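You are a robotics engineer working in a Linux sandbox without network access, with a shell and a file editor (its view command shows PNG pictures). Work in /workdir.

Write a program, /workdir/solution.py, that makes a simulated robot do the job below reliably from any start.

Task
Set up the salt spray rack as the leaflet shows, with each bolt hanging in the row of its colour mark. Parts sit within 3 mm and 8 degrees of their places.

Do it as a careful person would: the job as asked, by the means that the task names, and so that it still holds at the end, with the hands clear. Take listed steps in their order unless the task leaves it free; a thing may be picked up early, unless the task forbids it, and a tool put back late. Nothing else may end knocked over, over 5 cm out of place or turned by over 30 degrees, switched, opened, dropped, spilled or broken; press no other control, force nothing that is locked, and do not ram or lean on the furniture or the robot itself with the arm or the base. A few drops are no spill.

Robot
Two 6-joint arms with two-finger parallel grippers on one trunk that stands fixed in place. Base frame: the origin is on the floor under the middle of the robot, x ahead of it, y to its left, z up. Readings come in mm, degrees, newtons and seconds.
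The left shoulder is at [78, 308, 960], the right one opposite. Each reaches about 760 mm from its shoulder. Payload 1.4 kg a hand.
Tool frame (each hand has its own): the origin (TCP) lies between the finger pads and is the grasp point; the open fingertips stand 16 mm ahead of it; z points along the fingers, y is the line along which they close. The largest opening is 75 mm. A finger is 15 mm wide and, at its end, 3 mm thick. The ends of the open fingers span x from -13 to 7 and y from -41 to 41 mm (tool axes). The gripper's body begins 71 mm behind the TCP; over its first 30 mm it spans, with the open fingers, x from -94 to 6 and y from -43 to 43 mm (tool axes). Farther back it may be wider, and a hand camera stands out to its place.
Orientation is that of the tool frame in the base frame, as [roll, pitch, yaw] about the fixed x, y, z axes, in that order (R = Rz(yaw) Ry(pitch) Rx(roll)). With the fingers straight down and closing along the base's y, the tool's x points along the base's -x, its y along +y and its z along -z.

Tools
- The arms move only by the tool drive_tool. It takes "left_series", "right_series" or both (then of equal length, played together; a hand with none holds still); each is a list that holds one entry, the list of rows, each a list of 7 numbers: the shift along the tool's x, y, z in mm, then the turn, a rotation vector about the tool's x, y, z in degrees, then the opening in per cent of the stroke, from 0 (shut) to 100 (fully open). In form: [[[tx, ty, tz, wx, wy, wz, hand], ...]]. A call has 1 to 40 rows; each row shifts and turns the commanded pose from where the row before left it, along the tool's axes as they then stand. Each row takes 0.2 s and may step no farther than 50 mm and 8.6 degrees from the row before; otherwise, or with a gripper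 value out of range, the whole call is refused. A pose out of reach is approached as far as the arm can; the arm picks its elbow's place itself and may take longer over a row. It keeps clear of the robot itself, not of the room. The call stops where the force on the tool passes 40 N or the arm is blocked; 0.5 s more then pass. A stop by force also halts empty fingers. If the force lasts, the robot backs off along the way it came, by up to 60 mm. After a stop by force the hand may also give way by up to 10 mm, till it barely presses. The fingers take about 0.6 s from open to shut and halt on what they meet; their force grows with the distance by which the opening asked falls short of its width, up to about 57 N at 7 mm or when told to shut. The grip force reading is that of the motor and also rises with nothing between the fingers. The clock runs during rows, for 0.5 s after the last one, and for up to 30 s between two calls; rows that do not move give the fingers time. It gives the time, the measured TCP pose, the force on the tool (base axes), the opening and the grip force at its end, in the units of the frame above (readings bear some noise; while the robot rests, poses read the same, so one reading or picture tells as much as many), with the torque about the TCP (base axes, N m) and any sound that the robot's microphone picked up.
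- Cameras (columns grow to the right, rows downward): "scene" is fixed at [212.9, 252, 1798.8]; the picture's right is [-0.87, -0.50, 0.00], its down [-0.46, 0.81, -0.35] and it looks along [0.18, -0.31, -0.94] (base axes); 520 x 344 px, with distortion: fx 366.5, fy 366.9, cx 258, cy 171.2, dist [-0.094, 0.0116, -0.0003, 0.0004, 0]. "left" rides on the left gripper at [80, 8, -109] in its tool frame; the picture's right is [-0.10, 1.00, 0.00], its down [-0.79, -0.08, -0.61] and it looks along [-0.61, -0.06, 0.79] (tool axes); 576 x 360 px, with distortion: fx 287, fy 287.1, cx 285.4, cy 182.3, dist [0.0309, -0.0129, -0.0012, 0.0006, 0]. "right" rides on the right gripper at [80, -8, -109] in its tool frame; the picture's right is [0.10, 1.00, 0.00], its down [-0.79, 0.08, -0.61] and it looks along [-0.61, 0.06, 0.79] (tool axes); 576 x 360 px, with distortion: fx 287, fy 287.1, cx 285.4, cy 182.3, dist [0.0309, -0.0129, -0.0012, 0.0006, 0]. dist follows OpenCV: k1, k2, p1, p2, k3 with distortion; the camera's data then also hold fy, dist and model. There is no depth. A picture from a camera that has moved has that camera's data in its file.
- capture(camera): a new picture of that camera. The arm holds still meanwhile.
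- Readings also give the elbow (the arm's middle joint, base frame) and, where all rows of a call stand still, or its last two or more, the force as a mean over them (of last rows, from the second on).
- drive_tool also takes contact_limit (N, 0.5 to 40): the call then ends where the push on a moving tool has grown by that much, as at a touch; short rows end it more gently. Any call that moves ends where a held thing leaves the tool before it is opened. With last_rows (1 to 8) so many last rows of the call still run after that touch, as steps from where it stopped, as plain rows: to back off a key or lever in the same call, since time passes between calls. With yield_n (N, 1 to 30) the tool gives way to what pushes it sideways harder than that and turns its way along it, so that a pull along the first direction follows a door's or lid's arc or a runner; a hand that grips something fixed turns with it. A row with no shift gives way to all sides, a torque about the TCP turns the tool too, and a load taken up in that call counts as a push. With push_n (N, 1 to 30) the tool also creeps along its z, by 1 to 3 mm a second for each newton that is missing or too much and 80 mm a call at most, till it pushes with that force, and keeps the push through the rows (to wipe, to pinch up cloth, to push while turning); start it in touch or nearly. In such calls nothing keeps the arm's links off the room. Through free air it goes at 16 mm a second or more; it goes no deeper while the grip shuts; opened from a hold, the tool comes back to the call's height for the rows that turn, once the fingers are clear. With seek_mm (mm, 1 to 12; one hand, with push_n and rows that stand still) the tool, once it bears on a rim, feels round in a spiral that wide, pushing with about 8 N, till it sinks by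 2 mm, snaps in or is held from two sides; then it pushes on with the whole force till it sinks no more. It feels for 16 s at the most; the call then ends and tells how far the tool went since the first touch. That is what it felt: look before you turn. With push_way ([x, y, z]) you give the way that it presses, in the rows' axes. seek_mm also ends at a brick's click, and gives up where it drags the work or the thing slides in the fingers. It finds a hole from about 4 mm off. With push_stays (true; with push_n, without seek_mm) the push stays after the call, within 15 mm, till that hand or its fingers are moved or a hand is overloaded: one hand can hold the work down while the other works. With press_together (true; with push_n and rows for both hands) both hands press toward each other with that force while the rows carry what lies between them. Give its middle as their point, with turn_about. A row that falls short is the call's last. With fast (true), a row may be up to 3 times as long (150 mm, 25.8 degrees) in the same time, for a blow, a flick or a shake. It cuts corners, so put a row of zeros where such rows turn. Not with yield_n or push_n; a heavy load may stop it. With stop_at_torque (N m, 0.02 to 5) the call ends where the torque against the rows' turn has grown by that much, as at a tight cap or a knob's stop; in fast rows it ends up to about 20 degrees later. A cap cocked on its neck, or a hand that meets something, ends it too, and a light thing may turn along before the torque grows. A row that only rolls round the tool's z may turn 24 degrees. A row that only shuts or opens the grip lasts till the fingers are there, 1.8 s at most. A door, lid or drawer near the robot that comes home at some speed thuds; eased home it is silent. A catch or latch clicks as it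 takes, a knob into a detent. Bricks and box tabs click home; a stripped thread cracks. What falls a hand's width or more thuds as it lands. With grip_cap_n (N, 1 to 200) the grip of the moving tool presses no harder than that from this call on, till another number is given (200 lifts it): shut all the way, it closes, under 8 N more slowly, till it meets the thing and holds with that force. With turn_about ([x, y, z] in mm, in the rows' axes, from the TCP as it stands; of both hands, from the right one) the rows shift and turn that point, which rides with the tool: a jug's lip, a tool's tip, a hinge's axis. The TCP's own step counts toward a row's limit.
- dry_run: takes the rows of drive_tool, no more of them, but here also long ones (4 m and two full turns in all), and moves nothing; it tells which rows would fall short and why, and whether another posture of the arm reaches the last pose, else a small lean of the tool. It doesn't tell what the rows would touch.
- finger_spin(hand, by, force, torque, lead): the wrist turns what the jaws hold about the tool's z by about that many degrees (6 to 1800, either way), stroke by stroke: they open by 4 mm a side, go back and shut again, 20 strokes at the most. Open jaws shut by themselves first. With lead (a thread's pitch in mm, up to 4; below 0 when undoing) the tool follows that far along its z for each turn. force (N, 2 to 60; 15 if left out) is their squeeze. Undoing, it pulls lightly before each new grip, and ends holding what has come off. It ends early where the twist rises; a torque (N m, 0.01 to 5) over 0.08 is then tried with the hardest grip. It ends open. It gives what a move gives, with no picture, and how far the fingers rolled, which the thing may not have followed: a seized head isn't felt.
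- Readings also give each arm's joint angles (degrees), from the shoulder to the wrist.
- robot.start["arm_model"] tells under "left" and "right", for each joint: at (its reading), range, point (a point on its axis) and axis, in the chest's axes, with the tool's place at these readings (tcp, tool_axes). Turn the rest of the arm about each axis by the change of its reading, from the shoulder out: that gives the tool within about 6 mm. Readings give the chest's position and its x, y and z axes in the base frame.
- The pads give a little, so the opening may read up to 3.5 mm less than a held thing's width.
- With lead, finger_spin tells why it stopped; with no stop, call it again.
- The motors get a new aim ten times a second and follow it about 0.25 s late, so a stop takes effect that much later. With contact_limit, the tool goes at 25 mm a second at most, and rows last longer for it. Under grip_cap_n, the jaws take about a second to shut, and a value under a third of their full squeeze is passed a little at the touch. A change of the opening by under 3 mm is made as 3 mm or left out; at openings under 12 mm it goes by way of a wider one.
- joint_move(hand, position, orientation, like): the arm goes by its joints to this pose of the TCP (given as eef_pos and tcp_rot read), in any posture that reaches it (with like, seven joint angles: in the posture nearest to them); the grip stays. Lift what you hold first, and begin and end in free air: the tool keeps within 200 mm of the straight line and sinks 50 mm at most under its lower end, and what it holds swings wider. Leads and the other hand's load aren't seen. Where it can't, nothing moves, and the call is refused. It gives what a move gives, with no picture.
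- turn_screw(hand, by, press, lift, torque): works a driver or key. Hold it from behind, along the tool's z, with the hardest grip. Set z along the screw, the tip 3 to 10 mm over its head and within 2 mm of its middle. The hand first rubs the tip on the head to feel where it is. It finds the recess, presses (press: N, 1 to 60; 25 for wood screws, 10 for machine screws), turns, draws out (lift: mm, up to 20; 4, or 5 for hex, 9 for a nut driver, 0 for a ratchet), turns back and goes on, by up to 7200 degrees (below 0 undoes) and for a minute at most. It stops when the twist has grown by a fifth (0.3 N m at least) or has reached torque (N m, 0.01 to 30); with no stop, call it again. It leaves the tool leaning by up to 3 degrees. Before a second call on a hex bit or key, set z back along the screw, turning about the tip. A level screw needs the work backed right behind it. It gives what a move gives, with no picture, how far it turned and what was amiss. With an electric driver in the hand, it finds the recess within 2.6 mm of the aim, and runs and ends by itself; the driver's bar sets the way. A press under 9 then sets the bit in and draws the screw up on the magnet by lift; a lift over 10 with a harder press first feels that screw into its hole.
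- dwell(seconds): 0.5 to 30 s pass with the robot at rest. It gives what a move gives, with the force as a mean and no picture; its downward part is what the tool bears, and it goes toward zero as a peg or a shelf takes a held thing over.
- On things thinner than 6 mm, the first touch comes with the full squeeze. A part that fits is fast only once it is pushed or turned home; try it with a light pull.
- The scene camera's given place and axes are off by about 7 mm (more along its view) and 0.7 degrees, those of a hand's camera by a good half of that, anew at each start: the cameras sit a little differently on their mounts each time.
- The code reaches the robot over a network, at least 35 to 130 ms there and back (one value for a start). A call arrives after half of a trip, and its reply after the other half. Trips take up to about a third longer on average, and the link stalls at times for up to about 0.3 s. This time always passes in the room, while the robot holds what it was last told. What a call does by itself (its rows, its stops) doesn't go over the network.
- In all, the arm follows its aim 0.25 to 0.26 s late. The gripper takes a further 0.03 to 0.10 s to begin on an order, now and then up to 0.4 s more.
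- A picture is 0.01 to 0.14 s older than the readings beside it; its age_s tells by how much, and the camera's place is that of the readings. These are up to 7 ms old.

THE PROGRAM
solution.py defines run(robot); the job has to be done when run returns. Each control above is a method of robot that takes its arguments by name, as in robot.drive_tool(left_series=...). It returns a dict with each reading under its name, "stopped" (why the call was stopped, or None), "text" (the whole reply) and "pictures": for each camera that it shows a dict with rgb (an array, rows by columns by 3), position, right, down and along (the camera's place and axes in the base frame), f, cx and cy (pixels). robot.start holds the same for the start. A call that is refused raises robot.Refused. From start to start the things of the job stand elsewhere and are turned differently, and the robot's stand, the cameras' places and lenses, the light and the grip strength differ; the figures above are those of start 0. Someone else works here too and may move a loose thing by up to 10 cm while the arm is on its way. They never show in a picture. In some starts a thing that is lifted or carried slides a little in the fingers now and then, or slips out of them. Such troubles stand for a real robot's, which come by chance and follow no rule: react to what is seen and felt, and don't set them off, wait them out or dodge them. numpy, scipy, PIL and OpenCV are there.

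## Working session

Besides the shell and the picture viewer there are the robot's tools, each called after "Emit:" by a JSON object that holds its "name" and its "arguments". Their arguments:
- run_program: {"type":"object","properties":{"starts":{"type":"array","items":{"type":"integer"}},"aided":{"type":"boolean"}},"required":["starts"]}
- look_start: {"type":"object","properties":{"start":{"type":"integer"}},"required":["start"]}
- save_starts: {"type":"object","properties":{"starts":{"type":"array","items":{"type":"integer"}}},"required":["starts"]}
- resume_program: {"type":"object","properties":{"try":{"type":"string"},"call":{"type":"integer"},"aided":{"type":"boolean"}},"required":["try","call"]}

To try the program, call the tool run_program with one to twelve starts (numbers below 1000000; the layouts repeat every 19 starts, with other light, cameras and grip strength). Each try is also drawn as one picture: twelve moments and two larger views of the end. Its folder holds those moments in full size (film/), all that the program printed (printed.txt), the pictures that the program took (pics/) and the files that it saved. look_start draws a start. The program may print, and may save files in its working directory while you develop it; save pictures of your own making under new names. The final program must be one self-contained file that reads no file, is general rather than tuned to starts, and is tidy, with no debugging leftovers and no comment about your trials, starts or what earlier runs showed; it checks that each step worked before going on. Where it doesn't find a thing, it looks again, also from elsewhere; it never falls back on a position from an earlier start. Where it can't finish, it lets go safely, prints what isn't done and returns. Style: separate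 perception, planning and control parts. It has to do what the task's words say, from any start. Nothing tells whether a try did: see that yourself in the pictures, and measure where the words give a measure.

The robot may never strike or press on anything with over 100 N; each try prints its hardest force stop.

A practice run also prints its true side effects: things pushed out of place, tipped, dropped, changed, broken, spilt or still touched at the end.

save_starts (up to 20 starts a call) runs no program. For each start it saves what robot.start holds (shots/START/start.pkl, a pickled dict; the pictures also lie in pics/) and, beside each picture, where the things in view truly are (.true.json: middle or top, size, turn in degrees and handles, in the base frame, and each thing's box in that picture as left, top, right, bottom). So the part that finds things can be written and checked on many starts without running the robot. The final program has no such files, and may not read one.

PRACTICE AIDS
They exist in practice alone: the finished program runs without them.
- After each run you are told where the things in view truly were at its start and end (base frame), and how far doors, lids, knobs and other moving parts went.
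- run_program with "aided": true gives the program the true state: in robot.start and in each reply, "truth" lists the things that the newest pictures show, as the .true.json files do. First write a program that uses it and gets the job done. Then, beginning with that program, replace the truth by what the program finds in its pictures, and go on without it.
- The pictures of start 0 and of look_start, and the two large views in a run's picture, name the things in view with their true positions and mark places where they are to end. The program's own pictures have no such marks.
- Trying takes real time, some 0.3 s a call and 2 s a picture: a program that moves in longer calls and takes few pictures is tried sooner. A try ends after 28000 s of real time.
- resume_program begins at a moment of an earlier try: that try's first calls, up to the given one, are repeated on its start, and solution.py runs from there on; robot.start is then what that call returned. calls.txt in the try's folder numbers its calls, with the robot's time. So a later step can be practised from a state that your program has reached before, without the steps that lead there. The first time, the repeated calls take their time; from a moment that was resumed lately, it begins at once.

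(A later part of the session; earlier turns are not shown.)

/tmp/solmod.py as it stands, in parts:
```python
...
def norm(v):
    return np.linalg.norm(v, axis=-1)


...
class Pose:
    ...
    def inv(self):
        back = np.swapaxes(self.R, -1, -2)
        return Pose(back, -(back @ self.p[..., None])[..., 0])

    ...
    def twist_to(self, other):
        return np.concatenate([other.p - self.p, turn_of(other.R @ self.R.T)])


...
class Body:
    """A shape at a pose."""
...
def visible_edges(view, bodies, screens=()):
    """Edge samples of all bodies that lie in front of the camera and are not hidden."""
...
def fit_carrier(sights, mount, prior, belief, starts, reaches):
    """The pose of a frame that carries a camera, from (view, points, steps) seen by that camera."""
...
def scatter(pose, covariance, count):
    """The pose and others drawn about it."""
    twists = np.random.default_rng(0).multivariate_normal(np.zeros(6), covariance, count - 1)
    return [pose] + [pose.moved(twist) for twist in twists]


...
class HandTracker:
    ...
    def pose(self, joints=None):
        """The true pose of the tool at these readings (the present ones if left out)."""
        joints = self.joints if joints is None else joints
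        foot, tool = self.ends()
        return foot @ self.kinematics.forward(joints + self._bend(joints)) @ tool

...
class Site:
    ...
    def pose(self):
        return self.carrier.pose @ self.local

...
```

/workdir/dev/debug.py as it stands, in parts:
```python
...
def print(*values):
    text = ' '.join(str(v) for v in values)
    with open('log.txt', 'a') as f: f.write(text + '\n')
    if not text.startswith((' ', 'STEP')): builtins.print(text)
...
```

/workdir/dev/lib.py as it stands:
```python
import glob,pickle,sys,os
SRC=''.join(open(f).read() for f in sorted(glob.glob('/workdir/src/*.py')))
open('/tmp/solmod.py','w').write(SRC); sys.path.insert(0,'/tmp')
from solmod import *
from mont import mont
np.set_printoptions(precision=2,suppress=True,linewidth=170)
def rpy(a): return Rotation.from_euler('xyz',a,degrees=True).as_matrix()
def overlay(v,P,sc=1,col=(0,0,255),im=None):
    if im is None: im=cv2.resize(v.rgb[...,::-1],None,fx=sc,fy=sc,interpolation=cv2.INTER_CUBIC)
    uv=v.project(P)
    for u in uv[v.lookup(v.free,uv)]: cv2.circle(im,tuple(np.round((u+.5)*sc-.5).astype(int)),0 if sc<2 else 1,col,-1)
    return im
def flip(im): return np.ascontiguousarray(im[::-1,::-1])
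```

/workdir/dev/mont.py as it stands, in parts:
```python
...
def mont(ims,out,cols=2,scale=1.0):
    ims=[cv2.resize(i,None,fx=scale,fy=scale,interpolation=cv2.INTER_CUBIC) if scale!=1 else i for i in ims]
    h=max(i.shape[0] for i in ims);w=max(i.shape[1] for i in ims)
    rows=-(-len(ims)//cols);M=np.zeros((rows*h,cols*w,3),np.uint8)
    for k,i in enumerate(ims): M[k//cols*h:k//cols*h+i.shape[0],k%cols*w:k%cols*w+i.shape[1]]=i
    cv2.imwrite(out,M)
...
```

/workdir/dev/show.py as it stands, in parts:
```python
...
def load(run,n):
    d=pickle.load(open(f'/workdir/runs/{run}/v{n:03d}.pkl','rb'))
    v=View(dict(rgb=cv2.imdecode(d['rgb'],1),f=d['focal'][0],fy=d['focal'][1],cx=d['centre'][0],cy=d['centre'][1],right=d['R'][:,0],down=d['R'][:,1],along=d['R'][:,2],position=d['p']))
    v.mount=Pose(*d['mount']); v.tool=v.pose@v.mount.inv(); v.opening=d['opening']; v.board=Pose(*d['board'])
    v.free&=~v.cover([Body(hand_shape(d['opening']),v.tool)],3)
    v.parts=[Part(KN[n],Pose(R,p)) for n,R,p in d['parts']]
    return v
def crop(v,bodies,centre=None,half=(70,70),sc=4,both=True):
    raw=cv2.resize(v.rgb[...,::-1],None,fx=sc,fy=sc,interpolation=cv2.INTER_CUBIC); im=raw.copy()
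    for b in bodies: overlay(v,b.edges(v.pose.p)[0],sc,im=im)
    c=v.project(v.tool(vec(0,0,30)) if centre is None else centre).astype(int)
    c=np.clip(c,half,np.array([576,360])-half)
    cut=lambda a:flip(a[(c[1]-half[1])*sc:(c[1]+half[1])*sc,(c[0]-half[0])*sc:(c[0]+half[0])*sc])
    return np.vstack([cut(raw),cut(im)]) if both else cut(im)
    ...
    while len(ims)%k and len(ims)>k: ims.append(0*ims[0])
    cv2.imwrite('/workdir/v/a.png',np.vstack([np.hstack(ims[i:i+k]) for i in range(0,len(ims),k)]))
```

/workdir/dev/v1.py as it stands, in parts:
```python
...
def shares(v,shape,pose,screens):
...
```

```bash
cd /workdir; awk '/STEP a yellow bolt \(34/{p=1} p' runs/013_start7/log.txt | grep -E "look|STEP|placed" | head -24 | cut -c1-60 | tr '\n' ';'; awk '/STEP a zinc bolt \(-34/{p=1} p' runs/013_start7/log.txt | grep -E "look" | head -5 | cut -c1-30 | tr '\n' ';'; grep -B2 "is not where" runs/013_start11/log.txt | head -1
```

```text
STEP a yellow bolt (34, 47.0, 781.7) try 1;    look 68 r t 375.4 0.65 321 [ 0.1   0.44  0.02  0.05 -0.0;    look 69 r t 380.1 0.66 289 [ 0.06  0.22 -0.02 -0.02 -0.0;    look 70 r t 381.7 0.65 320 [-0.39  0.34 -0.05  0.03  0.0;    look 71 r t 388.6 0.53 260 [-0.29 -0.35 -1.11 -0.18  0.1;    look 72 r t 391.7 0.55 284 [ 0.98 -0.79  0.32 -0.11 -0.1;    look 73 r t 410.4 0.52 221 [-0.08 -0.7  -1.19 -0.21  0.1;    look 74 r t 416.2 0.61 338 [ 0.03 -0.06 -0.2  -0.05 -0.0;    look 75 r t 430.9 0.61 345 [-0.49 -0.47 -0.04 -0.05  0.1;    look 76 r t 438.1 0.59 378 [ 0.21  0.53 -0.09 -0.01 -0.1;    look 77 r t 452.8 0.58 385 [-0.28 -0.21  0.06 -0.05  0.0;    look 78 r t 458.9 0.58 508 [ 0.14 -0.18  0.08 -0.05 -0.1;    look 79 r t 473.7 0.59 507 [-0.44 -0.25 -0.11 -0.15  0.0;    look 80 r t 478.1 0.58 364 [ 0.36  0.54 -0.1  -0.01 -0.1;STEP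 a yellow bolt (34, 47.0, 781.7) try 2;    look 81 r t 494.4 0.64 457 [ 0.23 -0.44  0.12 -0.11 -0.0;    look 82 r t 497.2 0.67 290 [-0.61  0.43 -0.43  0.14  0.1;    look 83 r t 500.8 0.6 281 [ 0.4   0.5   0.2   0.04 -0.07;    look 84 r t 503.7 0.64 509 [-0.67 -0.05 -0.35 -0.04  0.1;    look 85 r t 505.8 0.6 578 [-0.28 -0.27 -0.52  0.04  0.07;STEP a yellow bolt (34, 47.0, 781.7) try 3;    look 86 r t 522.5 0.6 311 [ 0.58 -0.03 -0.35 -0.1  -0.13;    look 87 r t 527.3 0.62 270 [ 0.44  0.03 -0.29 -0.09 -0.0;    look 88 r t 529.0 0.63 329 [-0.2   0.27  0.04 -0.01  0.0;    look 53 r t 295.3 0.58 179;    look 54 r t 302.6 0.55 89 ;    look 55 r t 304.6 0.55 128;    look 56 r t 311.6 0.58 372;    look 57 r t 316.7 0.59 384;    look 30 l t 179.9 0.48 677 [-3.22  1.93 -0.82  0.26  0.12  0.08]
```

```bash
cd /workdir/dev; cat > w4.py <<'E'
from show import *
ims=[]
for run,n in (('013_start7',68),('013_start7',69),('013_start7',70),('013_start7',71),('013_start7',72),('013_start7',54),('013_start7',55),('013_start7',56),('013_start7',57),('013_start11',30)):
    v=load(run,n); im=crop(v,v.parts,half=(60,65),sc=3); cv2.putText(im,str(n),(4,18),0,.6,(0,255,255),2); ims.append(im)
mont(ims,'/workdir/v/a.png',5)
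E
python w4.py
```

```text
(no output)
```

View /workdir/v/a.png

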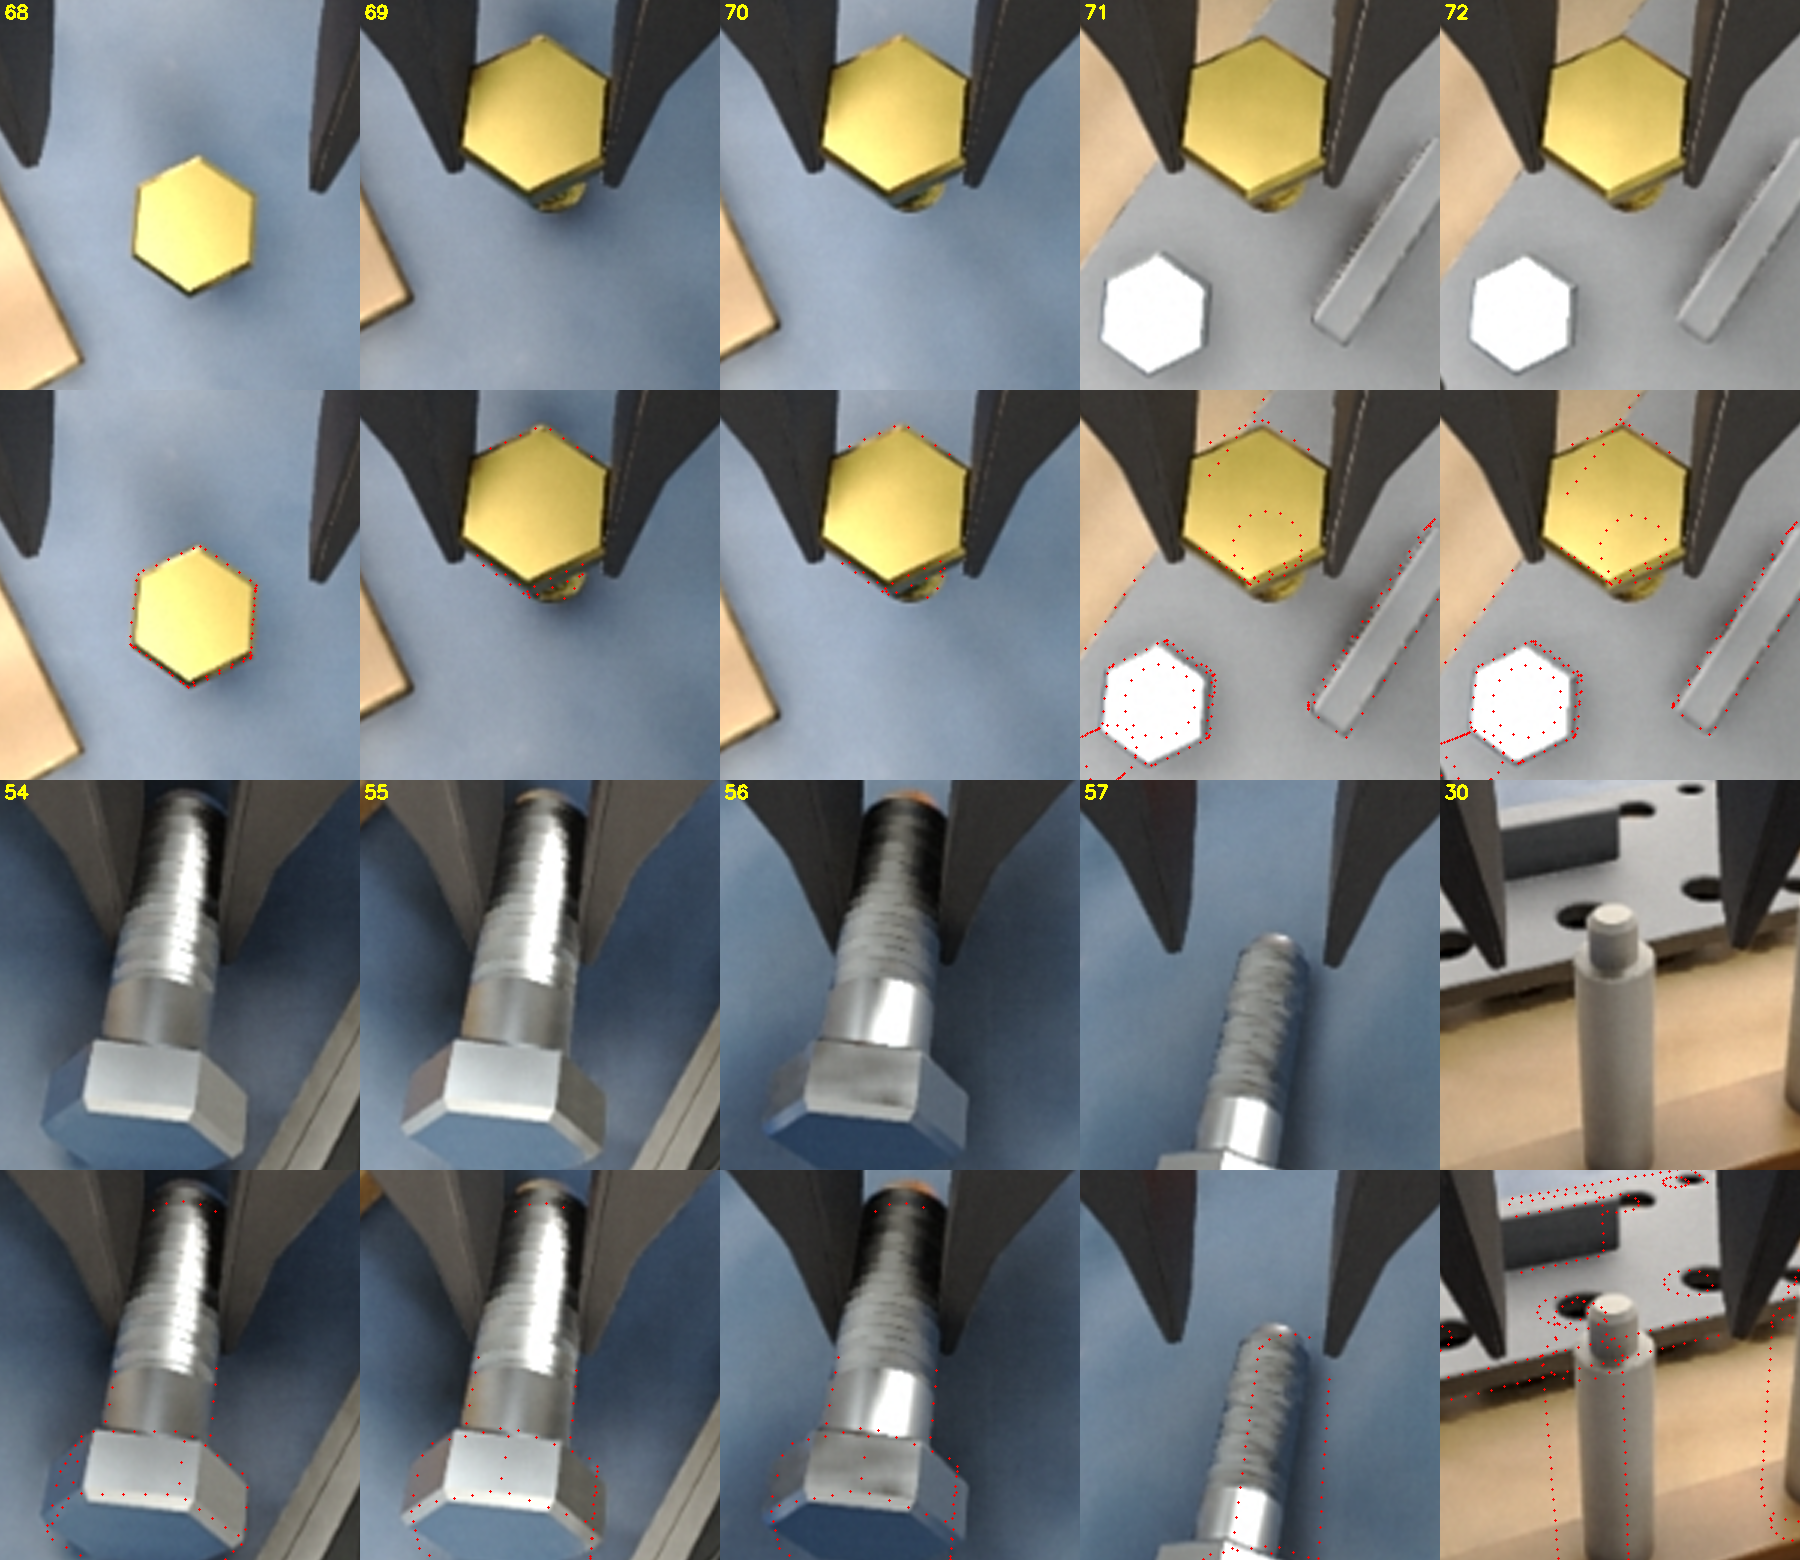

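```bash
cd /workdir/dev; cat > w4.py <<'E'
from show import *
ims=[]
for run,n in (('013_start11',30),):
    v=load(run,n); fx=[Body(s(),v.board) for s in (table_shape,board_shape,base_shape)]
    P,_=visible_edges(v,fx,v.parts); im=overlay(v,P,2); ims.append(flip(im))
mont(ims,'/workdir/v/a.png',1)
E
python w4.py; grep -E "look [0-9]+ l" ../runs/013_start11/log.txt | head -14
```

```text
    look 1 l t 18.6 0.35 880 [-17.01 -19.86   3.96  -0.3   -1.65   0.21]
    look 2 l t 21.6 0.63 894 [ 0.44 15.38 -0.93  0.03  0.29 -0.14]
    look 3 l t 24.0 0.64 847 [ 1.57 -1.81 -3.58  0.07  0.08  0.07]
    look 4 l t 26.3 0.55 472 [ 6.05  1.66  5.69 -0.46 -1.07  0.2 ]
    look 30 l t 179.9 0.48 677 [-3.22  1.93 -0.82  0.26  0.12  0.08]
    look 31 l t 182.0 0.63 566 [-1.93  1.84  0.76  0.19  0.53 -0.09]
    look 32 l t 184.7 0.61 386 [ 1.48 -1.52 -2.43 -0.04  0.24 -0.21]
    look 33 l t 187.3 0.5 394 [ 2.33 -1.35  2.6  -0.27 -0.38  0.01]
    look 34 l t 191.6 0.49 341 [-0.71  2.56  0.79 -0.18  0.32 -0.28]
    look 35 l t 193.9 0.47 233 [ 2.92  1.94  1.36  0.06 -0.3   0.11]
    look 36 l t 200.6 0.49 832 [ 1.    0.94  0.7   0.12 -0.34  0.12]
    look 37 l t 206.0 0.5 734 [-1.57  0.28 -1.45  0.04  0.17  0.01]
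    look 38 l t 208.0 0.54 752 [ 0.22  0.56 -1.1   0.13  0.01  0.05]
    look 39 l t 213.2 0.51 405 [-1.28  0.96  1.44 -0.33 -0.05 -0.16]
```

View /workdir/v/a.png

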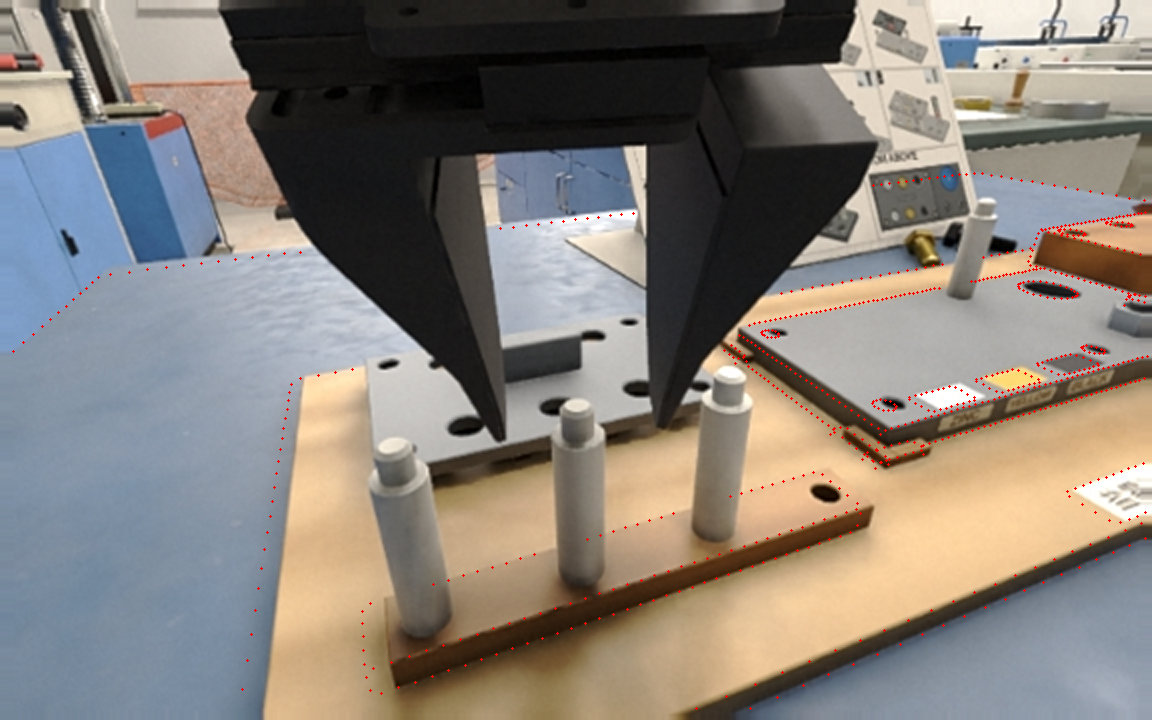

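```bash
cd /workdir/dev; cat > w5.py <<'E'
from show import *
import os,time
for run in sys.argv[1:]:
    last=max(int(f[1:4]) for f in os.listdir(f'../runs/{run}') if f.startswith('v') and f.endswith('pkl')); t=time.time(); shares=[]
    for n in range(1,last+1):
        v=load(run,n); fx=[Body(s(),v.board) for s in (table_shape,board_shape,base_shape)]
        prior=v.tool; cov=np.diag([1.5]*3+[.25]*3)**2
        def go(widen,count):
            starts=scatter(prior,widen*cov,count)
            for reaches in ((6,4,3),(2,2)):
                v.pose=starts[0]@v.mount
                fit=fit_carrier([(v,*visible_edges(v,fx,v.parts))],v.mount,prior,np.linalg.inv(widen*cov),starts,reaches); starts=[fit.pose]
            return fit
        a=go(1,1); shares.append(a.share)
        if a.share<.58:
            b=go(9,24); d=a.pose.twist_to(b.pose)
            if norm(d[:3])>1.5 and b.matched>a.matched: print(run,n,round(a.share,2),round(b.share,2),round(a.matched),round(b.matched),d)
    print(run,np.percentile(shares,[5,25,50,75]),time.time()-t,flush=True)
E
(OMP_NUM_THREADS=1 python w5.py 013_start11 013_start0 013_start3 > /tmp/a.txt 2>&1 &) ; OMP_NUM_THREADS=1 python w5.py 013_start7 013_start14 013_start16 > /tmp/b.txt 2>&1; sleep 5; cat /tmp/a.txt /tmp/b.txt
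```

```text
013_start11 1 0.39 0.57 367 528 [ 0.65 14.71 -0.37 -0.25  0.06 -0.17]
013_start11 34 0.48 0.58 167 198 [ 2.32  6.63  0.68  0.17  0.62 -0.06]
013_start11 35 0.48 0.6 115 142 [-0.77  6.54  0.08 -0.51 -0.13  0.42]
013_start11 54 0.45 0.43 52 53 [-1.76  0.5   0.34 -0.07  0.01 -0.  ]
013_start11 70 0.46 0.53 61 69 [0.12 3.05 4.92 0.12 1.25 0.03]
013_start11 71 0.46 0.47 60 63 [-1.    2.41  2.61 -0.05  0.46 -0.02]
013_start11 72 0.53 0.53 53 53 [-0.81  1.11  0.8   0.13 -0.19  0.24]
013_start11 79 0.55 0.66 12 14 [-0.11  1.61 -0.6  -0.04  0.17 -0.08]
013_start11 80 0.57 0.61 14 15 [-0.12  1.61 -0.55  0.04 -0.01 -0.05]
013_start11 81 0.47 0.48 87 89 [ 0.08  1.12 -1.51  0.14 -0.01 -0.08]
013_start11 82 0.52 0.53 141 142 [ 0.93  1.28 -1.24  0.1   0.03  0.1 ]
013_start11 89 0.34 0.38 26 30 [-1.39  0.01  1.45  0.09  1.24  0.03]
013_start11 91 0.4 0.55 7 10 [-1.36  1.03 -0.06 -0.34  0.18 -0.23]
013_start11 94 0.56 0.59 12 12 [-0.11  1.5  -0.64 -0.02  0.1  -0.02]
013_start11 95 0.55 0.66 13 15 [ 0.07  1.69 -0.73 -0.11  0.31 -0.03]
013_start11 [0.43 0.53 0.58 0.61] 17.135260343551636
013_start0 44 0.44 0.44 54 54 [-2.16  2.45  0.8  -0.    0.13 -0.09]
013_start0 61 0.35 0.5 33 47 [ 5.08 -1.42 -0.98  0.54  0.82  0.61]
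013_start0 97 0.57 0.58 144 147 [-1.42  0.58 -1.29 -0.16 -0.69 -0.14]
013_start0 [0.47 0.55 0.57 0.61] 18.639174699783325
013_start3 16 0.53 0.56 115 124 [-0.81 -0.38 -1.65  0.28 -0.91  0.22]
013_start3 19 0.52 0.53 237 244 [-2.42 -0.48  0.68 -0.06  0.1  -0.33]
013_start3 31 0.55 0.58 14 15 [-0.26  1.64 -0.66  0.    0.05 -0.08]
013_start3 32 0.37 0.48 8 12 [-0.85  2.36 -0.02  0.18 -0.36 -0.54]
013_start3 33 0.45 0.62 11 15 [-0.62  1.47 -0.89  0.07 -0.4  -0.29]
013_start3 36 0.52 0.5 18 20 [-0.07  1.21  1.41  0.04 -0.19 -0.  ]
013_start3 44 0.57 0.54 19 19 [ 0.2   3.31  3.64  0.08 -0.07  0.06]
013_start3 [0.52 0.58 0.62 0.66] 9.542177200317383
013_start7 62 0.52 0.54 265 271 [ 2.19  1.12 -2.64  0.19 -0.13  0.08]
013_start7 63 0.37 0.54 8 11 [-1.    1.62 -0.2   0.11 -0.23 -0.51]
013_start7 64 0.34 0.5 6 9 [-0.8   1.37 -0.18  0.05 -0.21 -0.39]
013_start7 65 0.16 0.48 3 9 [-1.3   4.76 -1.73  0.18  0.05 -0.05]
013_start7 66 0.57 0.59 104 106 [ 0.68  3.25 -0.64 -0.04 -0.06  0.24]
013_start7 96 0.5 0.54 12 12 [-0.31  2.12 -0.14  0.02  0.   -0.23]
013_start7 97 0.45 0.47 8 8 [-0.57  1.76  0.02  0.03 -0.11 -0.58]
013_start7 98 0.2 0.55 5 13 [ 0.22  3.83 -1.02 -0.12  0.38  0.16]
013_start7 114 0.48 0.49 46 49 [-1.72 -0.15  2.81  0.62 -0.38  0.3 ]
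013_start7 [0.47 0.53 0.57 0.6 ] 22.267207384109497
013_start14 32 0.55 0.56 111 116 [-0.76 -1.26  0.45 -0.03  0.02 -0.08]
013_start14 59 0.47 0.47 93 94 [ 1.92  2.94 -0.29 -0.13  0.25  0.28]
013_start14 60 0.47 0.48 95 96 [ 2.23  3.17 -0.56 -0.1   0.22  0.41]
013_start14 66 0.54 0.55 97 98 [ 0.51  2.82 -0.73  0.   -0.01  0.16]
013_start14 67 0.55 0.55 115 116 [ 0.3   2.07 -0.58  0.   -0.    0.1 ]
013_start14 73 0.3 0.39 28 36 [0.84 1.73 1.28 0.14 0.49 0.2 ]
013_start14 74 0.31 0.42 29 39 [ 3.9  -1.73 -0.21  0.44  0.61  0.61]
013_start14 82 0.35 0.38 29 32 [ 1.73 -1.46 -1.23  0.07 -0.14  0.26]
013_start14 88 0.48 0.49 41 42 [-0.98  0.92 -0.86  0.03 -0.08  0.26]
013_start14 89 0.06 0.23 2 12 [ 0.    0.3   1.52 -0.41 -0.39  0.29]
013_start14 90 0.58 0.63 29 30 [ 1.54 -0.    0.3   0.1   0.08 -0.07]
013_start14 94 0.26 0.29 9 15 [-1.55  0.33 -5.56  0.29 -0.29  0.15]
013_start14 95 0.32 0.24 18 20 [-6.5  -1.56 -6.21 -0.08 -1.28 -0.18]
013_start14 96 0.33 0.36 18 19 [ 3.41 -0.33 -2.09 -0.18 -0.2  -0.42]
013_start14 98 0.33 0.62 6 11 [-1.16  2.65 -1.55  0.05  0.11  0.03]
013_start14 [0.32 0.5  0.54 0.58] 22.358750104904175
013_start16 48 0.52 0.55 82 85 [-0.15  1.26  1.11  0.    0.2  -0.11]
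013_start16 49 0.51 0.52 112 114 [-0.01  1.55  0.92 -0.07  0.21 -0.13]
013_start16 57 0.38 0.39 35 36 [ 1.32  0.65 -0.8  -0.01 -0.09  0.06]
013_start16 63 0.45 0.48 43 46 [-0.89  2.7   1.85  0.    0.33  0.01]
013_start16 65 0.42 0.43 45 46 [-0.85  1.41  0.79 -0.03  0.09 -0.04]
013_start16 69 0.55 0.58 155 165 [-0.66 -3.23 -0.25  0.14 -0.15 -0.05]
013_start16 70 0.1 0.12 41 49 [-10.91  -1.39   4.51   0.22   1.49  -1.09]
013_start16 73 0.42 0.43 45 48 [-2.42 -0.45  2.04 -0.08  0.22 -0.1 ]
013_start16 90 0.49 0.57 51 60 [-4.16  1.59  0.89  0.01  0.07  0.13]
013_start16 91 0.48 0.58 54 67 [-3.58  1.67  1.48  0.04  0.16  0.25]
013_start16 95 0.54 0.58 14 15 [ 1.88  1.14 -0.9   0.06 -0.23 -0.32]
013_start16 96 0.56 0.61 15 17 [ 1.8   1.42 -0.9   0.1  -0.27 -0.31]
013_start16 105 0.46 0.47 98 100 [ 2.28 -0.84 -0.16  0.09  0.47  0.36]
013_start16 [0.42 0.52 0.57 0.59] 17.076926469802856
```

```bash
cd /workdir; for s in 0 14 16; do grep -B5 "does not show" runs/013_start$s/log.txt | grep -E "look|refit|down " | cut -c1-120; done; grep -h -B3 "has moved" runs/013_start14/log.txt | cut -c1-150; echo; grep -h placed runs/013_start*/log.txt | tr -d '[]' | awk '{print $2,$3}' | sort -n | tail -12 | tr '\n' ';'; echo; grep -h "peck" runs/013_start{0,11,14,16}/log.txt | awk '{print $2}' | sort -n | uniq -c | tr '\n' ';'; grep -h " OFF" runs/013_start{0,7,11,14,16}/log.txt | cut -c1-100 | head -20
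```

```text
    refit deck 0.65 155 [-0.55 -0.23 -0.04  0.01 -0.01 -0.17]
    down 5.601682045915254 [ 2.01  0.36  6.58 -0.01 -0.33 -0.21] [0.3, 0.2, 2.1]
    look 62 r t 341.4 0.46 72 [ 0.13  0.19  0.13  0.03 -0.    0.03]
    down 4.224538826954358 [ 2.31  0.65  5.5   0.15 -0.29 -0.08] [1.7, 0.9, 1.7]
    down 4.224538826954358 [ 4.33  1.06  5.44  0.32 -0.81 -0.18] [0.7, 2.1, 3.6]
    look 74 r t 405.7 0.43 46 [ 0.03 -0.08  0.05  0.01  0.03  0.  ]
    down 6.291966211568024 [ 1.96 -1.94  8.4  -0.13 -0.13 -0.44] [0.1, 0.0, 1.3]
    down 6.291966211568024 [ 1.01  0.15  8.34 -0.12 -0.19 -0.06] [3.6, 4.1, -1.3]
    look 65 r t 377.2 0.64 52 [-0.08 -0.14 -0.51 -0.16  0.12  0.13]
  hop 15.7 take 9.6 direct 15.7 arm -1 width 27.7 at 55.0 tilt 15 skew 0 goal
    look 62 r t 343.7 0.58 194 [ 0.32 -0.7  -0.76 -0.19  0.05 -0.06]
    refit bolt 0.43 84 [ 0.87  0.54  0.04 -0.21  0.1   5.19]
a zinc bolt: the bolt has moved

1.54 1.09;1.69 0.94;1.71 0.93;1.77 1.71;2.18 1.;2.67 2.08;2.76 0.67;3.94 0.7;5. 0.51;5.49 0.24;5.93 0.19;6.14 25.86;
     81 0;     16 1;     10 2;      2 3;      OFF bolt [ 290.   -526.    750.89] [ 3.23 -7.77  0.36] 85
      OFF bolt [ 266.   -620.    750.89] [-1.77 -3.77  0.36] 85
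      OFF deck [512.72  53.25 827.71] [-2.31 -1.75 -1.29] 0
      OFF bolt [546.1   97.84 817.52] [-1.85 -2.14 -1.48] 0
      OFF bolt [477.44  97.62 818.57] [-3.52 -2.32 -0.43] 0
      OFF bolt [546.16  53.28 817.98] [-3.06 -1.76 -1.01] 0
      OFF tube [ 352.  -544.   756.1] [-7.   4.   0.1] 90
```

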